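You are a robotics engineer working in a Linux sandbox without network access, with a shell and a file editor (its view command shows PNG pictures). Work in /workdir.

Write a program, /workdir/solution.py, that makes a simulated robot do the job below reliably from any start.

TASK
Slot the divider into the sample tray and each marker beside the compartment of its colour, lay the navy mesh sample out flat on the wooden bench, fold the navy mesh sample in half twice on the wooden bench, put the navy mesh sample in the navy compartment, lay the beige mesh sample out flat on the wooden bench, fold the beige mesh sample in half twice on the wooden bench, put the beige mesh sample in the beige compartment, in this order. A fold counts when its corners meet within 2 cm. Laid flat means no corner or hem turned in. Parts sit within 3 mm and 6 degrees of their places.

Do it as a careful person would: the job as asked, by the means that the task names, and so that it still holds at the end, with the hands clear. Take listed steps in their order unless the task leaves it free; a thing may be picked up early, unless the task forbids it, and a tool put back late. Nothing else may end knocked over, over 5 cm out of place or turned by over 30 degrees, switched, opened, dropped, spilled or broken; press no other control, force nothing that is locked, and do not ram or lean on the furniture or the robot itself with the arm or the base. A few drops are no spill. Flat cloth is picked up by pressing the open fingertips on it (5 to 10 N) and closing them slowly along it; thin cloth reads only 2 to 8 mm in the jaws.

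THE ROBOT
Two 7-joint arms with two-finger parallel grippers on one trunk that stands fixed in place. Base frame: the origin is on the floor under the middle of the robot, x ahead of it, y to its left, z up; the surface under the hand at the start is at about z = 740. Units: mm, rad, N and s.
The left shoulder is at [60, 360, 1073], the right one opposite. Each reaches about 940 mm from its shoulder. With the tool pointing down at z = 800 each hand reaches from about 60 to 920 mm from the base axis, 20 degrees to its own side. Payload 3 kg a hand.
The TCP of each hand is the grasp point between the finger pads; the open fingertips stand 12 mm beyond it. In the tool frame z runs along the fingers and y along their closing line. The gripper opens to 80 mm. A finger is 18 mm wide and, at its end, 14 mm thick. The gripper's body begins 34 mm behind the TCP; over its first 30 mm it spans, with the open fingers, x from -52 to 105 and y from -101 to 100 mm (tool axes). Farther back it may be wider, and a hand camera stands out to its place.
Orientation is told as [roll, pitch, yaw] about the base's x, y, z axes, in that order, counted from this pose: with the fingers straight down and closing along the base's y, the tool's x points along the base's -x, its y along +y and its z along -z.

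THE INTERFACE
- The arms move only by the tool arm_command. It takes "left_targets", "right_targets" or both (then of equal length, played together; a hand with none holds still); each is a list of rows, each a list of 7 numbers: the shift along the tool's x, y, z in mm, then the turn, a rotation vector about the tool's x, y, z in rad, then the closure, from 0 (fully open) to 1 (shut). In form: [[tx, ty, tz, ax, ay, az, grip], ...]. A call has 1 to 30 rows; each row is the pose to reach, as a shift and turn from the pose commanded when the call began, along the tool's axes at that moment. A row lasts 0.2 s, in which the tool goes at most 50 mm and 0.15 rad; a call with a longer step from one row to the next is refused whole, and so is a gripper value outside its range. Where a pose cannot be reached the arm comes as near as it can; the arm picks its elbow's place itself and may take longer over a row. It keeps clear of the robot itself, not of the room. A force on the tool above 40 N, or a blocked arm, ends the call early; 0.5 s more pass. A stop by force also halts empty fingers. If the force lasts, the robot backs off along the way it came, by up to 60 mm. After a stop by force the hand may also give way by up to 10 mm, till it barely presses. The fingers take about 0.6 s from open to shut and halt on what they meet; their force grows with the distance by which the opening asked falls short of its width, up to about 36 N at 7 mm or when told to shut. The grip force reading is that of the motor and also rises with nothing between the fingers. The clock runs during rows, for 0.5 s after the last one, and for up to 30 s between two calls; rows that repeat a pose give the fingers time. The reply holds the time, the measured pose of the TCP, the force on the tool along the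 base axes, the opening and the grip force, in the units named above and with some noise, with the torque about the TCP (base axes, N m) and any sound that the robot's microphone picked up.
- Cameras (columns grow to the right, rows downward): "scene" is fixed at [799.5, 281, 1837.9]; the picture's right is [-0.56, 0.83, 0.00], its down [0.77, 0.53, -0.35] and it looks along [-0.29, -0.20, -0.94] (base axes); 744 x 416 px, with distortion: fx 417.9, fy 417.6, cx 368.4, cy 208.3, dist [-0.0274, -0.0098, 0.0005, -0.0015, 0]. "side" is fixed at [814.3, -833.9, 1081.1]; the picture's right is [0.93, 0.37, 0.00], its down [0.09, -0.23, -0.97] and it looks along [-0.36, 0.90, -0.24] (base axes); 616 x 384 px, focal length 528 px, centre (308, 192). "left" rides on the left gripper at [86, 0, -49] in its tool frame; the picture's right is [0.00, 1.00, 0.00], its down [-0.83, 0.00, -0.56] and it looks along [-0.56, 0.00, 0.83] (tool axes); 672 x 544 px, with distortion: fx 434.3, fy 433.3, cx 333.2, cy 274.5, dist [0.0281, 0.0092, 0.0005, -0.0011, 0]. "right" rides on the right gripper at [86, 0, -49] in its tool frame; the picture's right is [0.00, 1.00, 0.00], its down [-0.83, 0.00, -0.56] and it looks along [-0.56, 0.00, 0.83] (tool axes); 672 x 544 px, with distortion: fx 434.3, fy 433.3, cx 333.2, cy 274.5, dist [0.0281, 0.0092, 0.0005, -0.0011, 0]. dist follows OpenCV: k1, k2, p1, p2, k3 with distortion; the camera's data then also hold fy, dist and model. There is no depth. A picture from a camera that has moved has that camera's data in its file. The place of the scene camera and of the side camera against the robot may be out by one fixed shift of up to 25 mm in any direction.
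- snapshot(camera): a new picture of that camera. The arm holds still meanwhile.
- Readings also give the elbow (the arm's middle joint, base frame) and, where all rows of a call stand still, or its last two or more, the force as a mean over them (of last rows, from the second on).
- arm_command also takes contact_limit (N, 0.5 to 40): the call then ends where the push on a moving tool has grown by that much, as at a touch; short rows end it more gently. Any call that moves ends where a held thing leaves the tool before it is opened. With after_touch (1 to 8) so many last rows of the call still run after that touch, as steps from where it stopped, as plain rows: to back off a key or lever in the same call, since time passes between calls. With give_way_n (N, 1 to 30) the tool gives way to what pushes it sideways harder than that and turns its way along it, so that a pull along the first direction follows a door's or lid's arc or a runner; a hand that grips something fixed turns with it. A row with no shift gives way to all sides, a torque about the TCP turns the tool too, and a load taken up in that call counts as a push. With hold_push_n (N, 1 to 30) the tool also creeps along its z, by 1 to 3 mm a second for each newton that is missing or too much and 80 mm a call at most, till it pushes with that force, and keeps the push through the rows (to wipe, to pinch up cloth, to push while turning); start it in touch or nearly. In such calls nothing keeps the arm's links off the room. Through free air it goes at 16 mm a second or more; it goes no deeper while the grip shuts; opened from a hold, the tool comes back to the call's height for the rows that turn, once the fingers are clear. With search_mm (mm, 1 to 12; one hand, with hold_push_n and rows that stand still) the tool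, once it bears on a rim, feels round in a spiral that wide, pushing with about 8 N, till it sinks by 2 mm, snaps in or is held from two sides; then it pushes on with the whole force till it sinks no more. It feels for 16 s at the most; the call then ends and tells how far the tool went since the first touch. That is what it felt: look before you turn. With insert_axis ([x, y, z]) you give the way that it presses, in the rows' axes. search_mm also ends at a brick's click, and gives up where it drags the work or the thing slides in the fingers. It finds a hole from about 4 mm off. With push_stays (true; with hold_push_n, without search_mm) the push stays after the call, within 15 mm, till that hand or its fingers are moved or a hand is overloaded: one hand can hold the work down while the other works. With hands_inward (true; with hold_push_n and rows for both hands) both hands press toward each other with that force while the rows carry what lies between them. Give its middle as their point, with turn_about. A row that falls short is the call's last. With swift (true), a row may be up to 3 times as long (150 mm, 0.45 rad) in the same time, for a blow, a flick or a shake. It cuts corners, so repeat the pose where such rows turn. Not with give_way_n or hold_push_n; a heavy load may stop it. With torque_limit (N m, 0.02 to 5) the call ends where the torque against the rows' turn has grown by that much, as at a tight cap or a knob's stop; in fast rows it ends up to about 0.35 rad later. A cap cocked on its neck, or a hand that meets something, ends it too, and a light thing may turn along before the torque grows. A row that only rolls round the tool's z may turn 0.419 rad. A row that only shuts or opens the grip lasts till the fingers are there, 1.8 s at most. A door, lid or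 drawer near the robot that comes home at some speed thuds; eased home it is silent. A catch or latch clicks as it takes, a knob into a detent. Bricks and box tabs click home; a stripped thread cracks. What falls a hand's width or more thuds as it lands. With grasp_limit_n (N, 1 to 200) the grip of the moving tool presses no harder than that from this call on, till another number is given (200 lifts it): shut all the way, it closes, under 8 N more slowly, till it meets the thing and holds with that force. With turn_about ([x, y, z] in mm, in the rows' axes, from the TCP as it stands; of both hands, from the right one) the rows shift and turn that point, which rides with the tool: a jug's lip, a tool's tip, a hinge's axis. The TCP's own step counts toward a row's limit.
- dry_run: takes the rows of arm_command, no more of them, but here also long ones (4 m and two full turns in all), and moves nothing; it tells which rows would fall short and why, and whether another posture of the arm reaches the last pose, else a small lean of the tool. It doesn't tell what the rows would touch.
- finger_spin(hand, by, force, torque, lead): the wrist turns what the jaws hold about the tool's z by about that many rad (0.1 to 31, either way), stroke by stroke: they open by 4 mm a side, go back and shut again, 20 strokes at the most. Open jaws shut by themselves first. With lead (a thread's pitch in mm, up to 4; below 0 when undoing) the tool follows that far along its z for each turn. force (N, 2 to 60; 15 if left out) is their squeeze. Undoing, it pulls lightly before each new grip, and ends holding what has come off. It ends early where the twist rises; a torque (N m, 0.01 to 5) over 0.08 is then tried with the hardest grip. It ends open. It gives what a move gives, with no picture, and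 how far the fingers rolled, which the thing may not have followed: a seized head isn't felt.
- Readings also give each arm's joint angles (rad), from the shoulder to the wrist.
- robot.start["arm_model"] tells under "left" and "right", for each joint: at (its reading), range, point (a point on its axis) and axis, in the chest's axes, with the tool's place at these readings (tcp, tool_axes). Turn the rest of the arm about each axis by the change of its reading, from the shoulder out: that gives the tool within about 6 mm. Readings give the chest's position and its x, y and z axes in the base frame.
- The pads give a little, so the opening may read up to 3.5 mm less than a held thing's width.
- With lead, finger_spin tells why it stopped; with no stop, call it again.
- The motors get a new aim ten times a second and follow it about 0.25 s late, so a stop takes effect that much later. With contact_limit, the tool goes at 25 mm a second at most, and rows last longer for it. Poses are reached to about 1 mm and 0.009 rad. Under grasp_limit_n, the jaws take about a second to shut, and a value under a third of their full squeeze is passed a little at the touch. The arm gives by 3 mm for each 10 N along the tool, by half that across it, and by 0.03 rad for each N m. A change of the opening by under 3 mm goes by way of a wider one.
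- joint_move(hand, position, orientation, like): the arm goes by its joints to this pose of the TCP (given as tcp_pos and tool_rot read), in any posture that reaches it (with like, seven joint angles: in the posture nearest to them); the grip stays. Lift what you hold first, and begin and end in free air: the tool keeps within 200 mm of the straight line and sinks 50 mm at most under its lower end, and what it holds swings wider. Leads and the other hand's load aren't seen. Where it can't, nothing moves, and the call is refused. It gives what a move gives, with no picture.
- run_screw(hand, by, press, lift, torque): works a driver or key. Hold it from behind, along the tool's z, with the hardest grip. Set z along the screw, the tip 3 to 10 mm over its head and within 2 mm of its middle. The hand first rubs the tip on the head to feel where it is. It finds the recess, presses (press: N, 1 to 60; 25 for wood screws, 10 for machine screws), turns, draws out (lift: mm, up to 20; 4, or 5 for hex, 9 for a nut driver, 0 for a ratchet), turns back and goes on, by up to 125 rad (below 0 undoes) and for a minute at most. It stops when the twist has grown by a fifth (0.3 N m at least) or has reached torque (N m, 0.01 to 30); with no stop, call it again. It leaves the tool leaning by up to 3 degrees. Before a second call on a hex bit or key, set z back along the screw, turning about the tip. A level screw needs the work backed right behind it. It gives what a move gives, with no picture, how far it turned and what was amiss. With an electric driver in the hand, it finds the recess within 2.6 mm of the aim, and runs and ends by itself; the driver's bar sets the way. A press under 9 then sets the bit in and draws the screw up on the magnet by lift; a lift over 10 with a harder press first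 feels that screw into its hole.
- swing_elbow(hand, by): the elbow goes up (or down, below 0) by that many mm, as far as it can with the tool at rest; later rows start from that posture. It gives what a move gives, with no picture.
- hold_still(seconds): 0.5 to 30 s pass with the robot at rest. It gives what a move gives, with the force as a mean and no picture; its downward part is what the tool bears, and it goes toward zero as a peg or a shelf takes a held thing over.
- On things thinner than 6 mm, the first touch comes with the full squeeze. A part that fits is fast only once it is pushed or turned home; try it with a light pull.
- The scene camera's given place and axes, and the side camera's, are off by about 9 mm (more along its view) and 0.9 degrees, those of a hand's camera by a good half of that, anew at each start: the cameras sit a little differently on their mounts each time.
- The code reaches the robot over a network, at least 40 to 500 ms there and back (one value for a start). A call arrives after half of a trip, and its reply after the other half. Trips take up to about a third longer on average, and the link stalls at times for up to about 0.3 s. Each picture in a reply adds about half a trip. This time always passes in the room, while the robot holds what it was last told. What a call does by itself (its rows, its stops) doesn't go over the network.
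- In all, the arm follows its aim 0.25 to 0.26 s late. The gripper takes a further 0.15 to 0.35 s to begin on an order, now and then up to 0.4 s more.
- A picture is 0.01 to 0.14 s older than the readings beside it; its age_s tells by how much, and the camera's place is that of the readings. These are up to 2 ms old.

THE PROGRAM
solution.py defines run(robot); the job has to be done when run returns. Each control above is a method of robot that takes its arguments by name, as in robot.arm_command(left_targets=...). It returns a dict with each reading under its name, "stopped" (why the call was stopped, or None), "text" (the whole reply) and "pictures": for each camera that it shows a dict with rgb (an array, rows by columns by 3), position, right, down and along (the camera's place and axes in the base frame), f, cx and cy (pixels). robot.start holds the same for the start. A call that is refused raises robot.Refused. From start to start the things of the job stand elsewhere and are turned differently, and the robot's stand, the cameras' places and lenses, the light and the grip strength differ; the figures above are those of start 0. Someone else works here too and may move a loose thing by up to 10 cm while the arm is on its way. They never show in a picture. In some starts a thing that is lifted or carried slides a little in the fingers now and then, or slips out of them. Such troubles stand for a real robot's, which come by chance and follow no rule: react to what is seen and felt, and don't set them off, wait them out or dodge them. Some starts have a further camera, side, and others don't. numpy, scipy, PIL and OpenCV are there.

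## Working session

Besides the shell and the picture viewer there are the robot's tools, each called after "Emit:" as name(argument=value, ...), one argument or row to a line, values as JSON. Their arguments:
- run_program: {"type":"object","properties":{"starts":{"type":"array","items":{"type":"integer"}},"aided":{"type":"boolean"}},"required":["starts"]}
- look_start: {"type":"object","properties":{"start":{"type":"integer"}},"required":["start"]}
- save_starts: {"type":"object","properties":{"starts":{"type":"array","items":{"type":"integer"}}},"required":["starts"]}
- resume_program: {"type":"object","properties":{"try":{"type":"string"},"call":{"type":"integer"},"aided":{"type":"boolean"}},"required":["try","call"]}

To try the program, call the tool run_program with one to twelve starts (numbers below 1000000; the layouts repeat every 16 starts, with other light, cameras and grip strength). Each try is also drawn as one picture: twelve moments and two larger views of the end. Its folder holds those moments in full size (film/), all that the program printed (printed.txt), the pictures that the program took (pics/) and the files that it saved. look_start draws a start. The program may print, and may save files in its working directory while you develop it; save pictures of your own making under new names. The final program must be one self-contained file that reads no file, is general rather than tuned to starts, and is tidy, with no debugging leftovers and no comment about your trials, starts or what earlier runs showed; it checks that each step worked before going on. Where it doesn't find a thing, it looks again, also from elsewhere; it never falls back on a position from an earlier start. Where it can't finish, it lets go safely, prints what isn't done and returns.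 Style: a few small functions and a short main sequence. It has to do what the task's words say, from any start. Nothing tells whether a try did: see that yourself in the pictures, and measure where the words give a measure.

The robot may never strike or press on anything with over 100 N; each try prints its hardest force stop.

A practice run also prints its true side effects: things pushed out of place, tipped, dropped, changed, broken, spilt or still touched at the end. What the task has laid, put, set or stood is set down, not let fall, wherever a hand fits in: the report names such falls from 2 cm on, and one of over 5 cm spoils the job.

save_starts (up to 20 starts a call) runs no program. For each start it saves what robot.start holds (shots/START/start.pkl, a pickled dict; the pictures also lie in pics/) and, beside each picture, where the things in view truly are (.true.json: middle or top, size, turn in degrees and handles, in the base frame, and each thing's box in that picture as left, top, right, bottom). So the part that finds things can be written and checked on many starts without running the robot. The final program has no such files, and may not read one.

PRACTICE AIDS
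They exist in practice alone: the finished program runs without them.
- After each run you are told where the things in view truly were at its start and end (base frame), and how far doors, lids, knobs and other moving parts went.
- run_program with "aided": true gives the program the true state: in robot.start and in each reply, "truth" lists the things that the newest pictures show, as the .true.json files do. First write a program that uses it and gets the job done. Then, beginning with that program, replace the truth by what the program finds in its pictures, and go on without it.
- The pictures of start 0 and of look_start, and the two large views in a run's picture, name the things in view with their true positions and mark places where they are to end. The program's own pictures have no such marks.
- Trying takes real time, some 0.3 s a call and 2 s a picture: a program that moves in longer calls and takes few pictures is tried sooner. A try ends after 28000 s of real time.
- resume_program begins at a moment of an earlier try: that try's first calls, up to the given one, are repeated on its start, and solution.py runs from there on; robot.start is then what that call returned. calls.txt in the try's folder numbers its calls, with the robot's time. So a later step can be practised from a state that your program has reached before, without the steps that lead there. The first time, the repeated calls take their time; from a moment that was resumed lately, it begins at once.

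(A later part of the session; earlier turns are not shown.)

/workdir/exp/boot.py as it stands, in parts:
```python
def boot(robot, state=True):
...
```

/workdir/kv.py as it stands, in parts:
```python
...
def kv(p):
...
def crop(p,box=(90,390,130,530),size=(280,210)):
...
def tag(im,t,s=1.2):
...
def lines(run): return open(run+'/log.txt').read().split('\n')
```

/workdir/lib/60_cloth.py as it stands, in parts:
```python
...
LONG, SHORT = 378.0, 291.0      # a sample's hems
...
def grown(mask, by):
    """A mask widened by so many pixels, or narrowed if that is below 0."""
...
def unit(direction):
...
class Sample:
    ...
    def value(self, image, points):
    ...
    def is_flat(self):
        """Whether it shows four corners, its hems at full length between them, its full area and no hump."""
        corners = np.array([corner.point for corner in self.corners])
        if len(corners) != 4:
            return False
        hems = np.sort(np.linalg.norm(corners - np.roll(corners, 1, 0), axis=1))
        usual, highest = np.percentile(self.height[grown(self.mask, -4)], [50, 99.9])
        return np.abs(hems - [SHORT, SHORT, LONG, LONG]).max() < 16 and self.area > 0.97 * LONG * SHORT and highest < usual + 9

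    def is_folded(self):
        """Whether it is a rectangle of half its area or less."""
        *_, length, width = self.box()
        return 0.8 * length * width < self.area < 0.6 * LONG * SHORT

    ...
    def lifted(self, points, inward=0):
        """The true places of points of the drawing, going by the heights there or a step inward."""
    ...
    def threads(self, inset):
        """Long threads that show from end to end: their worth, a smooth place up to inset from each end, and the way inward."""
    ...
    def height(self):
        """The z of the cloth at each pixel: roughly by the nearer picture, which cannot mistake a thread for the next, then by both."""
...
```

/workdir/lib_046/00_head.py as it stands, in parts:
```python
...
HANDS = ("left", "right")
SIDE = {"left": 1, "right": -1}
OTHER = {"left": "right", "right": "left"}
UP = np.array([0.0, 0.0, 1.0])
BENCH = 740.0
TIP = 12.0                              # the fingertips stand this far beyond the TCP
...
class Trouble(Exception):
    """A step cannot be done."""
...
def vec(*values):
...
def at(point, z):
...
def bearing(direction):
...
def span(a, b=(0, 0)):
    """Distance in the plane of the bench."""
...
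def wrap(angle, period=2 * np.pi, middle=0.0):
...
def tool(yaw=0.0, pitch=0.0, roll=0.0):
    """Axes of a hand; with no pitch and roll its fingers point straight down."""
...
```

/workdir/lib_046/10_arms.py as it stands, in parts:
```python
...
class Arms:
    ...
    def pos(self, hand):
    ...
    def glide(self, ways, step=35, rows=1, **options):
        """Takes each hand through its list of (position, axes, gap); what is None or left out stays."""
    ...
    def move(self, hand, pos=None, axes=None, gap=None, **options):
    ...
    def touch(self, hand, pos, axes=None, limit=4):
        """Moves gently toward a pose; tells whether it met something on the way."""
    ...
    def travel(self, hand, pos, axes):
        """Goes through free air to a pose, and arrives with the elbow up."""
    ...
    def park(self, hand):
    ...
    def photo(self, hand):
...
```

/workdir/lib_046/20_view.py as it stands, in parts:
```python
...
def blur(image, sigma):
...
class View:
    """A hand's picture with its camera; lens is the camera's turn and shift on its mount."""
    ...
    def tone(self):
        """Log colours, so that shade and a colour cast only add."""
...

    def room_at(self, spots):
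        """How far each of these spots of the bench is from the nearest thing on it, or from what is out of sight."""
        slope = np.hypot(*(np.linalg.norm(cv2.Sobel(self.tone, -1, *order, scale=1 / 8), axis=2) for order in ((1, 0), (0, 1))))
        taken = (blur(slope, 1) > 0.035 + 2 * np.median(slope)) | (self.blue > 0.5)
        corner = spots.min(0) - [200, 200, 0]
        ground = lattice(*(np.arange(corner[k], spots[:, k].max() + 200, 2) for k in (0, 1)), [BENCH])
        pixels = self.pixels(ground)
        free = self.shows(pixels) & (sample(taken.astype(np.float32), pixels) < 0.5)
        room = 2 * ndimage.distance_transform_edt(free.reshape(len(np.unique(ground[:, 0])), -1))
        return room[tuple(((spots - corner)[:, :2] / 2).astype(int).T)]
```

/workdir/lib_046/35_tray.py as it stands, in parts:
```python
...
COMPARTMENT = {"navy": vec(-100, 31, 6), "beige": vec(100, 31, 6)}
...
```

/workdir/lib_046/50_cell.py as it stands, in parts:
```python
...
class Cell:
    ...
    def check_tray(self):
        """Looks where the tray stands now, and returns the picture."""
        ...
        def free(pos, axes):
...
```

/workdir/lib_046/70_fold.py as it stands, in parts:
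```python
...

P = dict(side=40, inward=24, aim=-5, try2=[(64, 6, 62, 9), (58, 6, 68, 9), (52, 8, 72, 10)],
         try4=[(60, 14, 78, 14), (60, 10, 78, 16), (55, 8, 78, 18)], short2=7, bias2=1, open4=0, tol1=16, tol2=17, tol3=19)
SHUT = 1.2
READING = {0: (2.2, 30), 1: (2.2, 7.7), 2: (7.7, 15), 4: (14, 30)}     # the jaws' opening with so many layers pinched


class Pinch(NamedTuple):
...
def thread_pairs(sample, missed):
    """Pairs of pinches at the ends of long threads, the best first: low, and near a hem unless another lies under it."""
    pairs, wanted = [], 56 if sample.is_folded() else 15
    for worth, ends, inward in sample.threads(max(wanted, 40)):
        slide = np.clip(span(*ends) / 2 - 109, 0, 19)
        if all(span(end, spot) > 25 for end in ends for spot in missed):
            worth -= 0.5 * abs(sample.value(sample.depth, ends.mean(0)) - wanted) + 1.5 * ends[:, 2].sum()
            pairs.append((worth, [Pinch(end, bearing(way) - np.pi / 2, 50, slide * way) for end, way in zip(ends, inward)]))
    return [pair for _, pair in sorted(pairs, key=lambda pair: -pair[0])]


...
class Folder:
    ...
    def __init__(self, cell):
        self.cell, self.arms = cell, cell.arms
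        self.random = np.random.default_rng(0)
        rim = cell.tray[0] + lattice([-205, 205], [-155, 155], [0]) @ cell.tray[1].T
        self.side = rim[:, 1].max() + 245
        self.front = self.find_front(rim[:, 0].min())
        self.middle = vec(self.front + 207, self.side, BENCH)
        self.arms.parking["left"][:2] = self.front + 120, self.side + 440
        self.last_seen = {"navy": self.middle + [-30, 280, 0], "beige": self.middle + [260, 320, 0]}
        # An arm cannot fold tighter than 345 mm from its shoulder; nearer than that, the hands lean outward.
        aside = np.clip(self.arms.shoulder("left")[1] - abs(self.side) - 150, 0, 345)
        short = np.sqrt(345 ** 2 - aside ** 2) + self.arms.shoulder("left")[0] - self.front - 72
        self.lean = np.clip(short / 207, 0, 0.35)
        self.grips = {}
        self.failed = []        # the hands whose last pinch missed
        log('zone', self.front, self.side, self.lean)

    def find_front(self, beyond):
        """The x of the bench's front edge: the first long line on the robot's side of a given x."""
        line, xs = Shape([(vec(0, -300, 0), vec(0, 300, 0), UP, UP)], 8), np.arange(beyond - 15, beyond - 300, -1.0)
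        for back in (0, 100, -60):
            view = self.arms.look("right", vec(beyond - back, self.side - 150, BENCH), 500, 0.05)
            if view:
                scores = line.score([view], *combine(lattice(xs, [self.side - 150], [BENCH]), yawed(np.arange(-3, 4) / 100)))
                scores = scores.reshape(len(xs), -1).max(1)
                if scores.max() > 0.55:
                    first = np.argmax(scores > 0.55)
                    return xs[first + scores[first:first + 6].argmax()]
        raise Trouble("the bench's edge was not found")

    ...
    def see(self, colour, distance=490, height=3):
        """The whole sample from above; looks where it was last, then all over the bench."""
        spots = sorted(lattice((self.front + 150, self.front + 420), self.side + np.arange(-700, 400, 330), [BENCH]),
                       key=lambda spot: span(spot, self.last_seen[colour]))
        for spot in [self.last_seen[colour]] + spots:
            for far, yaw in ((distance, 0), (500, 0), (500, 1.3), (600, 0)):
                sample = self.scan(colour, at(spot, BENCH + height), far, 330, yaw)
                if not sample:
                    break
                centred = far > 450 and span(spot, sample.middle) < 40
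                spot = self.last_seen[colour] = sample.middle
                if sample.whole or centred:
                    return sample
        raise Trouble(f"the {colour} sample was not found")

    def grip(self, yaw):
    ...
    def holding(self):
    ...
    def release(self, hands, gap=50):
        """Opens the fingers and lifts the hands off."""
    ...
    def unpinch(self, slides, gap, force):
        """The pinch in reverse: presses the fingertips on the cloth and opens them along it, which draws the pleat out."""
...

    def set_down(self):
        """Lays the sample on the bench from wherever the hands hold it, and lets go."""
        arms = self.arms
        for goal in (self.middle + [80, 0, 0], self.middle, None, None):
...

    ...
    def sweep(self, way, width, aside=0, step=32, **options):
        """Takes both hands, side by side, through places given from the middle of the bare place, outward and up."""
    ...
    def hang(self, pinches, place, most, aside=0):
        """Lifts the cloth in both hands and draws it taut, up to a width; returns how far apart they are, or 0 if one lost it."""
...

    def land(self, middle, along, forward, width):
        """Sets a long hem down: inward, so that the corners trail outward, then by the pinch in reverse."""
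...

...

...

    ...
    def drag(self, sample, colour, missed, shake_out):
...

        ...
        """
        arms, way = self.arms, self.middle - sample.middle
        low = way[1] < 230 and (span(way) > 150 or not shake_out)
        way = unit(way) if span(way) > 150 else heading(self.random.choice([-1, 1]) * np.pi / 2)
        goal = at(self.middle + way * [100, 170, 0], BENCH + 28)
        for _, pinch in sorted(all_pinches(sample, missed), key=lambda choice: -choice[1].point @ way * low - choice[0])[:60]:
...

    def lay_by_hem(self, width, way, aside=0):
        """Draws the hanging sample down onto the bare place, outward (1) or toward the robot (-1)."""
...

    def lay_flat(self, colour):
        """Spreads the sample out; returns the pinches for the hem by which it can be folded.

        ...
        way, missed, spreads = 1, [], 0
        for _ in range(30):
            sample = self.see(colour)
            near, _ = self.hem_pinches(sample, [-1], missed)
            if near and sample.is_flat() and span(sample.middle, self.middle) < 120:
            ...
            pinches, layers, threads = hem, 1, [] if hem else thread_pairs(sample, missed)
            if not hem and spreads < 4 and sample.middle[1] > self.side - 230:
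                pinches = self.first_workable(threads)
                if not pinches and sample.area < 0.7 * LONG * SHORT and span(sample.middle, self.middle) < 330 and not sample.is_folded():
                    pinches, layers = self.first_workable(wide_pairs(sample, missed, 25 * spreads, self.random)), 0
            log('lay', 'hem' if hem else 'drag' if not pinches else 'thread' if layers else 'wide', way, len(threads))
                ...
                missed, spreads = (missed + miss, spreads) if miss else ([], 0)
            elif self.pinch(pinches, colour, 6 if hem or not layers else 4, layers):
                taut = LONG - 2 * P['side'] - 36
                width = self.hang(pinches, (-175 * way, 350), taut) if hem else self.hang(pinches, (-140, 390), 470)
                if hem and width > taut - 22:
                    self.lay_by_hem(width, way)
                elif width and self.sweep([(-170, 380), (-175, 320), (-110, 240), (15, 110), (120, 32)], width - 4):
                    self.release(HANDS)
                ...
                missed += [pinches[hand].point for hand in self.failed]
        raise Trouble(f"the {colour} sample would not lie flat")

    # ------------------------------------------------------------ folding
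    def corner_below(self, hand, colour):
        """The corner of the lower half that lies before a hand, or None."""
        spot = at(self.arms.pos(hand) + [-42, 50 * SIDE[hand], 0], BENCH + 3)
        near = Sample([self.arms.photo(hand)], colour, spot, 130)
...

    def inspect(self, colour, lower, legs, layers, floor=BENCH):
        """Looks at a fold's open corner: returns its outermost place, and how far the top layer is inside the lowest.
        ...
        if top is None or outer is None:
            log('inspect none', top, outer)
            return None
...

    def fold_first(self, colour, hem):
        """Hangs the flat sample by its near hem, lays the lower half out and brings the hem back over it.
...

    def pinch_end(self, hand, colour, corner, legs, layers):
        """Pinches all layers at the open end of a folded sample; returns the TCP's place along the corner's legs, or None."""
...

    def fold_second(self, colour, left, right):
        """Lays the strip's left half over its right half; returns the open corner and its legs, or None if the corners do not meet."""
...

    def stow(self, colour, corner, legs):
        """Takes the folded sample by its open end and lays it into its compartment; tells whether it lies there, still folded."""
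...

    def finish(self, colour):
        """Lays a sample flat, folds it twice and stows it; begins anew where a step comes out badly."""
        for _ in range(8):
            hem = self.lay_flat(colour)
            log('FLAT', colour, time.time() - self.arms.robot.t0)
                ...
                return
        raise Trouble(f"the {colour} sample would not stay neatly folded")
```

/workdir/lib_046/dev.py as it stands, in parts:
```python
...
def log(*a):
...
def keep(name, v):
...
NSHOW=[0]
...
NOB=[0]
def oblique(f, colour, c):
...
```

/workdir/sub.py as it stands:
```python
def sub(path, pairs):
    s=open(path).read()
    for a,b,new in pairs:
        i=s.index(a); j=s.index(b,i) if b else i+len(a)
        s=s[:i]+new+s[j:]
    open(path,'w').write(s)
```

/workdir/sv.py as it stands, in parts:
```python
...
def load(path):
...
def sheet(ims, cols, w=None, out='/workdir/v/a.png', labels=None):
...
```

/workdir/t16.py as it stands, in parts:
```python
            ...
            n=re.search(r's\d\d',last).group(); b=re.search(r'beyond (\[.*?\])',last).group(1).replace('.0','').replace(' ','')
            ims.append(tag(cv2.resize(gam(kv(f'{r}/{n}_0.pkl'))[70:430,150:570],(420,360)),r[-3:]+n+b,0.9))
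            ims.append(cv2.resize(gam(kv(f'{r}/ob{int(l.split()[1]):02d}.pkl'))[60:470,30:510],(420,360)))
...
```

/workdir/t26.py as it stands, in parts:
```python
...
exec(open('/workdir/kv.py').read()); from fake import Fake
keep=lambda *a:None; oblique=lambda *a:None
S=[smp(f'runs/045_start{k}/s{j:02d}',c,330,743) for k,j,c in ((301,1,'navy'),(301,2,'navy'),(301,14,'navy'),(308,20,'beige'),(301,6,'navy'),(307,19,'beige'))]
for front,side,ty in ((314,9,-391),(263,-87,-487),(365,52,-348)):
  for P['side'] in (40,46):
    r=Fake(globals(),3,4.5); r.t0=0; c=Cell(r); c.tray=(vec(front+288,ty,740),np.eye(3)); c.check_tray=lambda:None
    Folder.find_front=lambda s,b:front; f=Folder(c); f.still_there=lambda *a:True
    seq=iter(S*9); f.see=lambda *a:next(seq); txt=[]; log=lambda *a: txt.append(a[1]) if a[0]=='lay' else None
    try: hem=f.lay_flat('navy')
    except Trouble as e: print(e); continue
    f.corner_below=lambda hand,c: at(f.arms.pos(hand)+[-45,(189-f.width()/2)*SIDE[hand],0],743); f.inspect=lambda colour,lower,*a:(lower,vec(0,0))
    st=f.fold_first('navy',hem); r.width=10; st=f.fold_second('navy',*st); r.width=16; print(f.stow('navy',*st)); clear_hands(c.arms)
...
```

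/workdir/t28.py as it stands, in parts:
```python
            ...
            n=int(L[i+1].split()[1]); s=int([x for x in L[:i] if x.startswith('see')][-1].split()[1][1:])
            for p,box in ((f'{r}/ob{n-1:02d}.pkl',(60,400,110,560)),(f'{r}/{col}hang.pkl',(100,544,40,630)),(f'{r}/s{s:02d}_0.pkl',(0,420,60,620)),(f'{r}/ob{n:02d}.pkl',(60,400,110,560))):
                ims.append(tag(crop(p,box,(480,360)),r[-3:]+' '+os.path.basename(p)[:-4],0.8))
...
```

View /workdir/v/a.png

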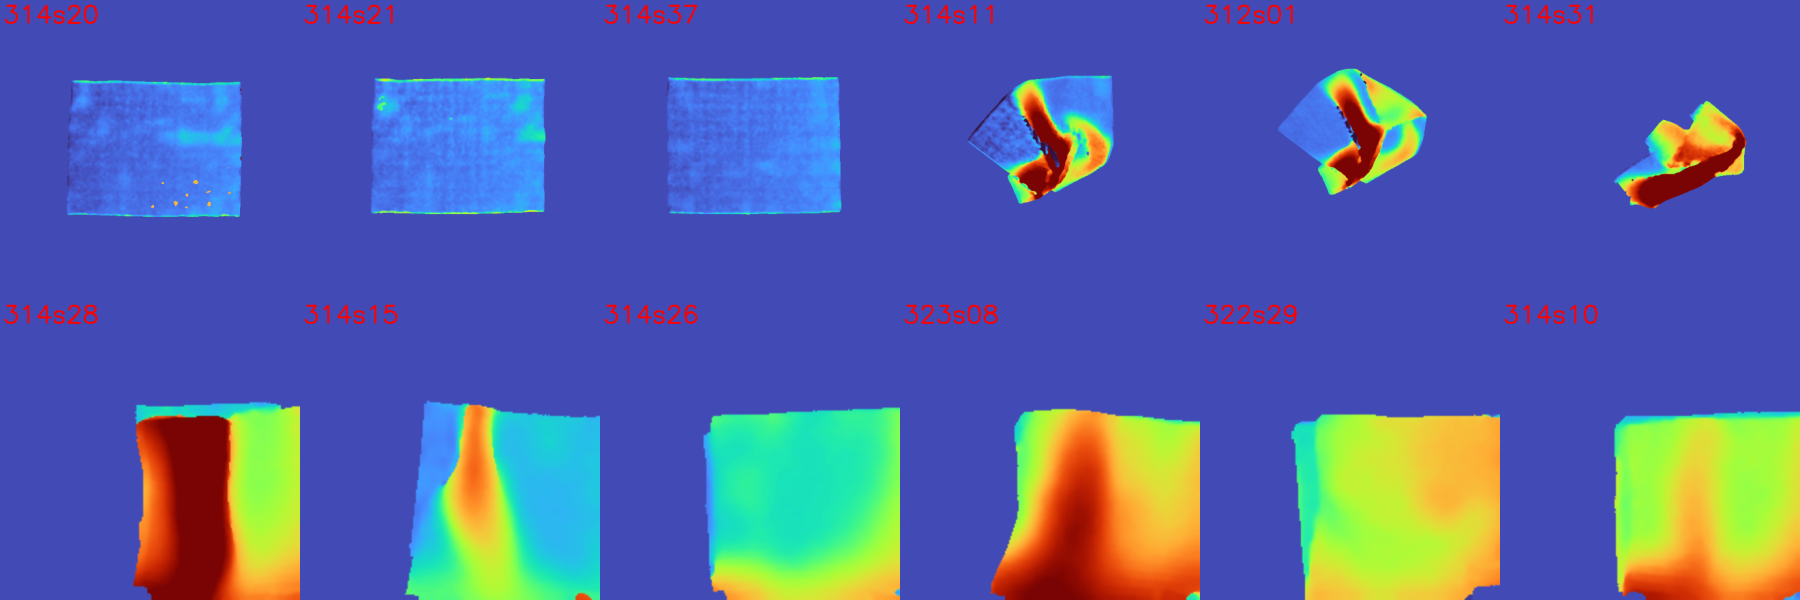

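```bash
cd /workdir && python3 - <<'E'
from sub import sub
sub('lib/60_cloth.py',[
('''        usual, highest = np.percentile''','''    def is_folded''','''        humps = grown(self.height > np.median(self.height[self.mask]) + 11, -5)
        return np.abs(hems - [SHORT, SHORT, LONG, LONG]).max() < 16 and self.area > 0.97 * LONG * SHORT and not humps.any()

'''),
])
sub('lib/20_view.py',[
('''    def room_at''',None,'''    def cloth_at_fingers(self):
        """Whether a weave shows beside a fingertip, so coarse that it must hang from there."""
        grey, row = self.tone.mean(2), int(self.inner[1, 2] + 0.27 * self.inner[1, 1])
        coarse = abs(blur(grey, 3) - blur(grey, 5))[row - 30:row + 30]
        return max(np.percentile(coarse[:, left:left + 70], 40) for left in range(40, grey.shape[1] - 110, 15)) > 0.006

    def room_at'''),
])
sub('lib/70_fold.py',[
('P = dict','SHUT =','''P = dict(side=32, free=20, aim=-5, try2=[(64, 6, 62, 9), (58, 6, 68, 9), (52, 8, 72, 10)], top=(42, 2.5),
         try4=[(60, 7, 76, 14), (60, 10, 78, 16), (55, 8, 78, 18)], short2=7, bias2=1, free4=26, tol1=17, tol2=17, tol3=19)
'''),
('''    pairs, wanted = []''','''    return [pair for''','''    pairs, wanted, gap = [], *((56, P['top'][0]) if sample.is_folded() else (15, 50))
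    for worth, ends, inward in sample.threads(max(wanted, 40)):
        slide = np.clip(span(*ends) / 2 - 109, 0, gap / 2 - 6)
        if all(span(end, spot) > 25 for end in ends for spot in missed):
            worth -= 0.5 * abs(sample.value(sample.depth, ends.mean(0)) - wanted) + 3 * ends[:, 2].sum()
            pairs.append((worth, [Pinch(end, bearing(way) - np.pi / 2, gap, slide * way) for end, way in zip(ends, inward)]))
'''),
('.max() + 245',None,'.max() + 218'),
('self.side + 440',None,'self.side + 465'),
('[-30, 280, 0]',None,'[-30, 305, 0]'),('[260, 320, 0]',None,'[260, 345, 0]'),
('''                if not sample:
                    break
''',None,'''                if (not sample or sample.area < 18000) and self.unsnag(colour):
                    return self.see(colour)
                if not sample:
                    break
'''),
('''    def set_down(self):''',None,'''    def unsnag(self, colour):
        """If the sample has caught on an open finger: draws it out on the bench, holds it down with the other hand and pulls free."""
        arms = self.arms
        hand = next((hand for hand in HANDS if arms.pos(hand)[2] > BENCH + 200 and arms.photo(hand).cloth_at_fingers()), None)
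        if not hand:
            return False
        self.check_clock()
        log('SNAG', hand)
        other, out, spot = OTHER[hand], vec(0, SIDE[hand], 0), self.middle + [0, 40, 0]
        arms.park(other)
        arms.travel(hand, spot - out * 170 + UP * 400, tool())
        arms.move(hand, spot + out * 110 + UP * 35, step=25)
        if arms.travel(other, spot - out * 110 + UP * 70, tool()):
            arms.move(other, gap=30)
            arms.touch(other, spot - out * 110, limit=14)
        arms.touch(hand, arms.pos(hand) + out * 40 + UP * 90, limit=self.random.uniform(10, 25))
        self.release([other])
        self.last_seen[colour] = spot
        return True

    def set_down(self):'''),
('''    def find_front''',None,'''    def check_clock(self):
        if self.arms.now["time"] > PATIENCE:
            raise Trouble("the samples are taking too long")

    def find_front'''),
('SHUT = 1.2\n',None,'SHUT = 1.2\nPATIENCE = 3000      # after so long, nothing new is begun\n'),
('''    def land(self''','''    # ---''','''    def land(self, middle, along, forward, width, floor):
        """Brings a long hem down to just over its place and opens the fingers there, so that the pleats can spring open."""
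        arms, axes = self.arms, self.grip(bearing(along) - np.pi / 2)

        def pose(hand, height, short):
            return at(middle + along * SIDE[hand] * width / 2 - forward * short, floor + height) - axes[:, 2] * TIP, axes

        arms.glide({hand: [pose(hand, *step) for step in ((40, 13), (abs(P['free']) + 3, 2), (abs(P['free']), 0))] for hand in HANDS}, step=8)
        if P['free'] < 0:
            return self.unpinch({hand: along * SIDE[hand] * 22 for hand in HANDS}, 54, 2)
        self.release(HANDS, 76)

'''),
('''    def lay_by_hem''','''    def lay_flat''','''    def lay_by_hem(self, width, way):
        """Draws the hanging sample down onto the bare place, outward (1) or toward the robot (-1)."""
        if self.sweep([(way * x, z) for x, z in ((-182, 310), (-122, 273), (10, 135), (110, 62))], width):
            self.land(self.middle + [135 * way, 0, 0], vec(0, 1, 0), vec(way, 0, 0), width, BENCH)

'''),
('''        for _ in range(30):
            sample = self.see(colour)
''',None,'''        while True:
            self.check_clock()
            sample = self.see(colour)
'''),
('''                if not pinches and sample.area < 0.7''','''                    pinches, layers =''','''                off = span(sample.middle, self.middle)
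                if not pinches and off < (340 if sample.area < 0.7 * LONG * SHORT else 150) and not sample.is_folded():
'''),
('''6 if hem or not layers else 4, layers)''',None,'''6 if hem or not layers else P['top'][1] if sample.is_folded() else 4, layers * (len(missed) < 5))'''),
('''self.hang(pinches, (-140, 390), 470)''',None,'''self.hang(pinches, (-140, 390), 470, 27)'''),
('''(120, 32)], width - 4)''',None,'''(120, 32)], width - 4, 27)'''),
('''        raise Trouble(f"the {colour} sample would not lie flat")
''',None,''),
('''    def fold_first''','''    def pinch_end''','''    def lower_corners(self, colour, width):
        """Brings the hem back over the lower half till both hands see its corners; returns them, or None."""
        corners = dict.fromkeys(HANDS)
        for place in ((-12, 80), (-34, 70)):
            if self.sweep([place], width, FOLD_ASIDE, step=20):
                corners = {hand: self.corner_below(hand, colour) if corner is None else corner for hand, corner in corners.items()}
                if all(corner is not None for corner in corners.values()):
                    return list(corners.values()) if abs(span(*corners.values()) - LONG) < 15 else None
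        return None

    def fold_first(self, colour, hem):
        """Hangs the flat sample by its near hem, lays the lower half out and brings the hem back over it.

        Returns the strip's open corners, the left one first, or None if they do not meet.
        """
        if not self.pinch(hem, colour):
            return None
        width = self.hang(hem, (-160, 310), 0, FOLD_ASIDE)
        self.last_seen[colour] = self.middle + [20, FOLD_ASIDE, 0]
        if width and self.sweep([(-158, 305), (-105, 278), (-45, 242), (75, 155), (58, 128)], width, FOLD_ASIDE, step=28):
            below = self.lower_corners(colour, width)
            if below:
                along = unit(below[0] - below[1])
                across = np.cross(along, UP)
                self.land(np.mean(below, 0) + across * 13 + along * P['aim'], along, -across, width, BENCH + 3)
                log('fold1', width, span(*below), *below, P['side'], P['free'])
                ends = [self.inspect(colour, corner, np.array([across, -SIDE[hand] * along]), 2) for hand, corner in zip(HANDS, below)]
                return [end[0] for end in ends] if all(end and span(end[1]) < P['tol1'] for end in ends) else None
            if self.sweep([(60, 200), (175, 350)], width, step=25) and self.sweep([(175, 345)], width, rows=6):
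                self.lay_by_hem(width, -1)
                self.last_seen[colour] = self.middle
        self.set_down()
        return None

'''),
('SHUT = 1.2\n',None,'SHUT = 1.2\nFOLD_ASIDE = 75      # the folding is done this far to the left of where the sample lies flat\n'),
('''[-42, 50 * SIDE[hand], 0]''',None,'''[-50, 52 * SIDE[hand], 0]'''),
('''    def pinch_end''','''    def fold_second''','''    def pinch_end(self, hand, colour, corner, legs, layers, floor=BENCH):
        """Pinches all layers at the open end of a folded sample; returns the TCP's place along the corner's legs, or None."""
        for across, edge, gap, force in P['try%d' % layers]:
            slide = gap / 2 - 2.2 * layers
            pinch = Pinch(at(corner + [across, edge + gap / 2] @ legs, floor + 3.6 * layers), wrap(bearing(legs[0]), np.pi), gap,
                          legs[1] * slide, corner + 25 * legs)
            if self.pinch({hand: pinch}, colour, force, layers):
                return vec(across, edge + gap / 2 + slide)
            end = self.inspect(colour, corner, legs, layers, floor)
            if not end or span(np.maximum(end[1], 0)) > P['tol%d' % (layers // 2)] or span(end[0], corner) > 25:
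                break
            corner = end[0]
        return None

'''),
('''    def stow''','''    def finish''','''    def carry_stack(self, colour, corner, legs, floor, goal, home, new_floor):
        """Takes the folded sample by its open end and lays it with its open corner at a goal; tells whether it got there."""
        arms = self.arms
        held = self.pinch_end("right", colour, corner, legs, 4, floor)
        if held is None:
            return False
        start, axes = arms.pos("right"), tool(bearing(home[0]))
        end = at(goal + held @ home, start[2] + new_floor - floor)
        self.last_seen[colour] = goal + [75, 95] @ home
        way = [(start + legs[1] * along + UP * rise,) for along, rise in ((10, 40), (50, 140), (60, 210))]
        way += [(end + home[1] * along + UP * rise, axes) for along, rise in ((95, 210), (95, 128))]
        if not arms.glide({"right": way}, step=28) or not self.holding():
            self.set_down()
            return False
        keep('hang%02d' % (NOB[0] + 1), arms.photo("right"))
        if P['free4'] > 0:
            arms.glide({"right": [(end + home[1] * along + UP * rise, axes) for along, rise in ((45, 70), (8, P['free4'] + 8), (0, P['free4']))]}, step=14)
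            self.release(["right"], 80)
        else:
            arms.glide({"right": [(end + home[1] * along + UP * rise, axes) for along, rise in ((45, 70), (0, 30), (0, 9))]}, step=14)
            self.unpinch({"right": -home[1] * 29}, 76, -P['free4'])
        return True

    def stow(self, colour, corner, legs):
        """Lays the folded sample into its compartment; tells whether it lies there, still folded."""
        self.cell.check_tray()
        centre, frame = self.cell.tray
        home = frame.T[:2] * np.sign(frame[0, 0])
        goal = centre + frame @ COMPARTMENT[colour] - [78, 94] @ home
        if not self.carry_stack(colour, corner, legs, BENCH, goal, home, BENCH + 6):
            return False
        sample = self.see(colour, 330, 20)
        inside = abs((sample.lifted(sample.outline[::10]) - centre) @ frame - COMPARTMENT[colour])[:, :2].max(0)
        end = self.inspect(colour, goal, home, 4, BENCH + 6)
        log('stowed', inside, np.percentile(sample.height[sample.mask], [20, 50, 99]) - BENCH, end and (end[0] - goal) @ home.T)
        oblique(self, colour, goal)
        return bool(end) and span(np.maximum(end[1], 0)) < P['tol3'] and (inside < [100, 120]).all()

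'''),
('''        for _ in range(8):
            hem = self.lay_flat''',None,'''        while True:
            hem = self.lay_flat'''),
('''        raise Trouble(f"the {colour} sample would not stay neatly folded")
''',None,''),
('''sample.middle[1] > self.side - 230''',None,'''sample.middle[1] > self.side - 205'''),
('''low = way[1] < 230''',None,'''low = way[1] < 205'''),
('''goal = at(self.middle + way * [100, 170, 0], BENCH + 28)''',None,'''goal = at(self.middle + [0, 25, 0] + way * [100, 170, 0], BENCH + 28)'''),
])
sub('lib/70_fold.py',[("log('inspect none', top, outer)",None,"log('inspect none', 's%02d' % NSHOW[0], top, outer)")])
E
cat exp/boot.py; cat > t32.py <<'E'
exec(open('kv.py').read())
import json
def score(self):
    grey, row = self.tone.mean(2), int(self.inner[1, 2] + 0.27 * self.inner[1, 1])
    coarse = abs(blur(grey, 3) - blur(grey, 5))[row - 30:row + 30]
    return max(np.percentile(coarse[:, left:left + 70], 40) for left in range(40, grey.shape[1] - 110, 15))
def vw(f):
    d=json.load(open(f[:-3]+'json')); d['rgb']=cv2.imread(f)[...,::-1]; return View(d,np.zeros(6))
print([round(score(vw(f'runs/046_start322/pics/{n}_left.png'))*1000,1) for n in (856,858,860,863,865,867,870,872,874)])
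v=[(round(float(score(kv(f)))*1000,1),f[14:-6]) for f in glob.glob('runs/046_start3*/s??_0.pkl') if kv(f).place[2]>1050]
print(len(v),sorted(v)[-14:])
print([round(score(kv(f))*1000,1) for f in glob.glob('runs/046*/*hang.pkl')], glob.glob('runs/046*/*hang.pkl'))
E
python3 t32.py
```

```text
def boot(robot, state=True):
    robot.start = {**pickle.load(open('/workdir/shots/%d/start.pkl' % startno(), 'rb')), **robot.start}
    c = Cell(robot)
    if not state: return c
    c.tray, lens, front = pickle.load(open('/workdir/state5.pkl', 'rb'))
    for h in HANDS: c.arms.lens[h][:] = lens[h]
    Folder.find_front = lambda s, b: front
    return c, Folder(c)
[np.float32(37.9), np.float32(40.8), np.float32(38.8), np.float32(38.6), np.float32(38.1), np.float32(38.3), np.float32(38.3), np.float32(37.8), np.float32(38.8)]
273 [(21.4, '313/s06'), (21.5, '318/s15'), (21.5, '318/s20'), (21.6, '313/s12'), (21.6, '318/s12'), (22.7, '322/s22'), (22.8, '322/s30'), (22.9, '322/s28'), (24.2, '323/s09'), (25.0, '323/s16'), (29.1, '323/s17'), (29.5, '316/s02'), (38.5, '322/s33'), (38.8, '322/s32')]
[np.float32(30.9), np.float32(28.2), np.float32(22.7), np.float32(18.1)] ['runs/046_start322/navyhang.pkl', 'runs/046_start323/navyhang.pkl', 'runs/046_start314/navyhang.pkl', 'runs/046_start314/beigehang.pkl']
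```

```bash
cd /workdir && python3 - <<'E'
s=open('t32.py').read()
i=s.index('    grey, row'); j=s.index('def vw')
s=s[:i]+'''    grey, row = self.tone.mean(2), int(self.inner[1, 2] + 0.27 * self.inner[1, 1])
    grey = blur(grey, 3.5)
    xx, xy, yy = (cv2.Sobel(grey, -1, *order)[row - 30:row + 30] for order in ((2, 0), (1, 1), (0, 2)))
    least = abs(abs(xx + yy) - np.hypot(xx - yy, 2 * xy))
    return max(np.percentile(least[:, left:left + 70], 40) for left in range(40, grey.shape[1] - 110, 15))
'''+s[j:]
s=s.replace('round(score','round(float(score').replace(')*1000,1) for','))*1000,1) for')
open('t32.py','w').write(s)
E
python3 t32.py
```

```text
[16.0, 16.8, 16.4, 16.6, 16.7, 16.5, 16.5, 16.8, 16.4]
273 [(4.0, '313/s04'), (4.0, '313/s12'), (4.0, '314/s16'), (4.0, '315/s06'), (4.0, '315/s14'), (4.1, '313/s14'), (4.1, '315/s04'), (4.1, '315/s10'), (4.2, '315/s08'), (4.3, '313/s10'), (4.3, '315/s12'), (4.4, '322/s30'), (16.6, '322/s33'), (16.7, '322/s32')]
[9.2, 8.3, 7.7, 7.4] ['runs/046_start322/navyhang.pkl', 'runs/046_start323/navyhang.pkl', 'runs/046_start314/navyhang.pkl', 'runs/046_start314/beigehang.pkl']
```

```bash
cd /workdir && python3 - <<'E'
from sub import sub
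sub('lib/20_view.py',[
('''        """Whether a weave shows beside''','''    def room_at''','''        """Whether a pattern of dots shows beside a fingertip, so coarse that its cloth must hang from there."""
        grey, row = blur(self.tone.mean(2), 3.5), int(self.inner[1, 2] + 0.27 * self.inner[1, 1])
        xx, xy, yy = (cv2.Sobel(grey, -1, *order)[row - 30:row + 30] for order in ((2, 0), (1, 1), (0, 2)))
        dotted = abs(abs(xx + yy) - np.hypot(xx - yy, 2 * xy))
        return max(np.percentile(dotted[:, left:left + 70], 40) for left in range(40, grey.shape[1] - 110, 15)) > 0.0055

'''),
])
E
cat > exp/xlib.py <<'E'
V4 = {'A': ((60, 7, 76, 14), 26), 'B': ((60, 7, 76, 14), -2), 'C': ((60, 14, 78, 14), 26), 'D': ((60, 7, 76, 14), 17), 'E': ((66, 3, 72, 14), 22)}
def shuttle(f, colour, stack, names):
    """stack on the bench -> tray -> bench ..., as long as it stays neat"""
    corner, legs = stack; floor = BENCH; bench = (corner.copy(), legs.copy())
    centre, frame = f.cell.tray; home = frame.T[:2] * np.sign(frame[0, 0]); goal = centre + frame @ COMPARTMENT[colour] - [78, 94] @ home
    for n in names:
        P['try4'][0], P['free4'] = V4[n]
        g, h, nf = (goal, home, BENCH + 6) if floor == BENCH else (*bench, BENCH)
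        if not f.carry_stack(colour, corner, legs, floor, g, h, nf):
            log('SHUTTLE', n, 'nopinch'); return
        end = f.inspect(colour, g, h, 4, nf)
        log('SHUTTLE', n, 's%02d' % NSHOW[0], NOB[0] + 1, nf - BENCH, end and (end[0] - g) @ h.T, end and end[1])
        oblique(f, colour, g)
        if not end or span(np.maximum(end[1], 0)) > 24: return
        corner, legs, floor = end[0], h, nf
E
cat exp/boot.py exp/xlib.py > exp/g7.py; cat >> exp/g7.py <<'E'
@guarded
def run(robot):
    global LIMIT; LIMIT = 1000
    c, f = boot(robot); colour = 'navy'; f.last_seen[colour] = f.middle + [0, 27, 0]
    P.update(tol1=22, tol2=30)
    hem = f.lay_flat(colour)
    strip = f.fold_first(colour, hem); log('STRIP', strip)
    stack = strip and f.fold_second(colour, *strip); log('STACK', stack)
    if stack: shuttle(f, colour, stack, 'AAA')
E
./mk.sh exp/g7.py; sed -i "s/f.inspect=lambda colour,lower,\*a/f.inspect=lambda colour,lower,*a/; s/for P\['side'\] in (40,46)/for P['side'] in (32,)/; s/seq=iter(S\*9)/S[-1:]=S[-1:]; seq=iter(S*3)/; s/except Trouble as e/except (Trouble,StopIteration) as e/; s/for front,side,ty in (.*):/for front,side,ty in ((263,-87,-487),):/" t26.py; time python3 t26.py
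```

```text
Traceback (most recent call last):
  File "/workdir/t26.py", line 13, in <module>
    st=f.fold_first('navy',hem); r.width=10; st=f.fold_second('navy',*st); r.width=16; print(f.stow('navy',*st)); clear_hands(c.arms)
                                                                                             ~~~~~~^^^^^^^^^^^^
  File "<string>", line 1782, in stow
  File "<string>", line 1767, in carry_stack
NameError: name 'NOB' is not defined

real	0m12.207s
user	0m13.438s
sys	0m2.476s
```

```bash
cd /workdir && sed -i 's/^keep=lambda/NOB=[0]; keep=lambda/' t26.py && python3 t26.py
```

```text
False
263 ['drag', 'thread', 'drag', 'drag', 'hem'] []
```

Emit:
resume_program(
  try="037_start5",
  call=34,
)

```text
start 5: the program ran to its end; ended at 229 s after 95 calls; force stops 0; side effects: none; picture: runs/047_start5/film.png
truly, at the start (base frame, mm): tray divider middle [758.0, -1.0, 767.0], turned -94.0 degrees; navy marker middle [673.0, -82.0, 770.0], turned -8.0 degrees; beige marker middle [709.0, 122.0, 770.0], turned -82.0 degrees; navy mesh sample middle [406.0, 356.0, 756.0]; wooden bench top [673.0, -210.0, 740.0], turned -90.0 degrees; navy compartment top [453.0, -319.0, 746.0], turned -90.0 degrees; beige mesh sample middle [724.0, 351.0, 756.0]; beige compartment top [653.0, -319.0, 746.0], turned -90.0 degrees; sample tray middle [553.0, -350.0, 755.0], turned -90.0 degrees; divider rest middle [728.0, 1.0, 749.0], turned -94.0 degrees
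truly, at the end (base frame, mm): tray divider middle [758.0, -1.0, 767.0], turned -94.0 degrees; navy marker middle [665.0, -81.0, 769.0], turned -6.0 degrees; beige marker middle [709.0, 122.0, 770.0], turned -82.0 degrees; navy mesh sample middle [438.0, -306.0, 757.0]; wooden bench top [673.0, -210.0, 740.0], turned -90.0 degrees; navy compartment top [453.0, -319.0, 746.0], turned -90.0 degrees; beige mesh sample middle [724.0, 351.0, 756.0]; beige compartment top [653.0, -319.0, 746.0], turned -90.0 degrees; sample tray middle [553.0, -350.0, 755.0], turned -90.0 degrees
```

```bash
cd /workdir; grep -v '^  #' runs/047_start5/log.txt | sed 's/\.0\b//g' | cut -c1-150; cat > t33.py <<'E'
# all close-ups + obliques + hang pictures of one run dir
exec(open('kv.py').read()); import sys
r=glob.glob('runs/'+sys.argv[1]+'*')[0]; ims=[]
for l in lines(r):
    if l.startswith('inspect'):
        n=re.search(r's\d\d',l).group(); ims.append(tag(crop(f'{r}/{n}_0.pkl',(60,400,110,560),(400,300)),l[8:42].replace('.0',''),0.7))
    if l.startswith('oblique'):
        n=int(l.split()[1])
        if os.path.exists(f'{r}/hang{n:02d}.pkl'): ims.append(tag(crop(f'{r}/hang{n:02d}.pkl',(100,544,40,630),(400,300)),'hang',0.7))
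        ims.append(tag(crop(f'{r}/ob{n:02d}.pkl',(60,400,110,560),(400,300)),l,0.7))
sheet(ims,5,w=380)
E
python3 t33.py 047
```

```text
zone 263.142 22.46 0.069
see s01 navy 110767 True [433, 16] 378 301 90 [120, 120, 120, 120] FLAT
still left [0.84, 1.43]
still right [0.57, 1.42]
pinched [4.6, 4] [[299, 152, 757], [300, -114, 756]] 6 0
below left [[1, -0]]
below right [[3, -6]]
fold1 266.9 376.124 [409.14, 282.24, 743] [410.86, -93.88, 743] 32 20
inspect 2 s02 beyond [3, 9] exp [2, 8] hump 10 z 9 7
inspect 2 s03 beyond [2, 7] exp [1, 8] hump 6 z 8 8
STRIP [array([407.23124302, 283.32582087, 745.49707031]), array([409.87288298, -93.09769822, 745.35900879])]
still left [1.74, 0.32]
pinched [8.7] [[472, 221, 758]] 9 2
inspect 4 s04 beyond [2, 8] exp [2, -7] hump 2 z 13 13
fold2 [-0.08, -15.14]
oblique 1
STACK (array([ 409.90088009, -108.23950508,  750.13317871]), array([[ 0.99997538,  0.00701756, -0.        ],
       [-0.00701756,  0.99997538,  0.        ]]))
still right [1.93, 1.91]
pinched [16.1] [[471, -34, 763]] 14 4
inspect none s05 None [376.14, -419.15, 760.4]
SHUTTLE A s05 2 6 None None
oblique 2
```

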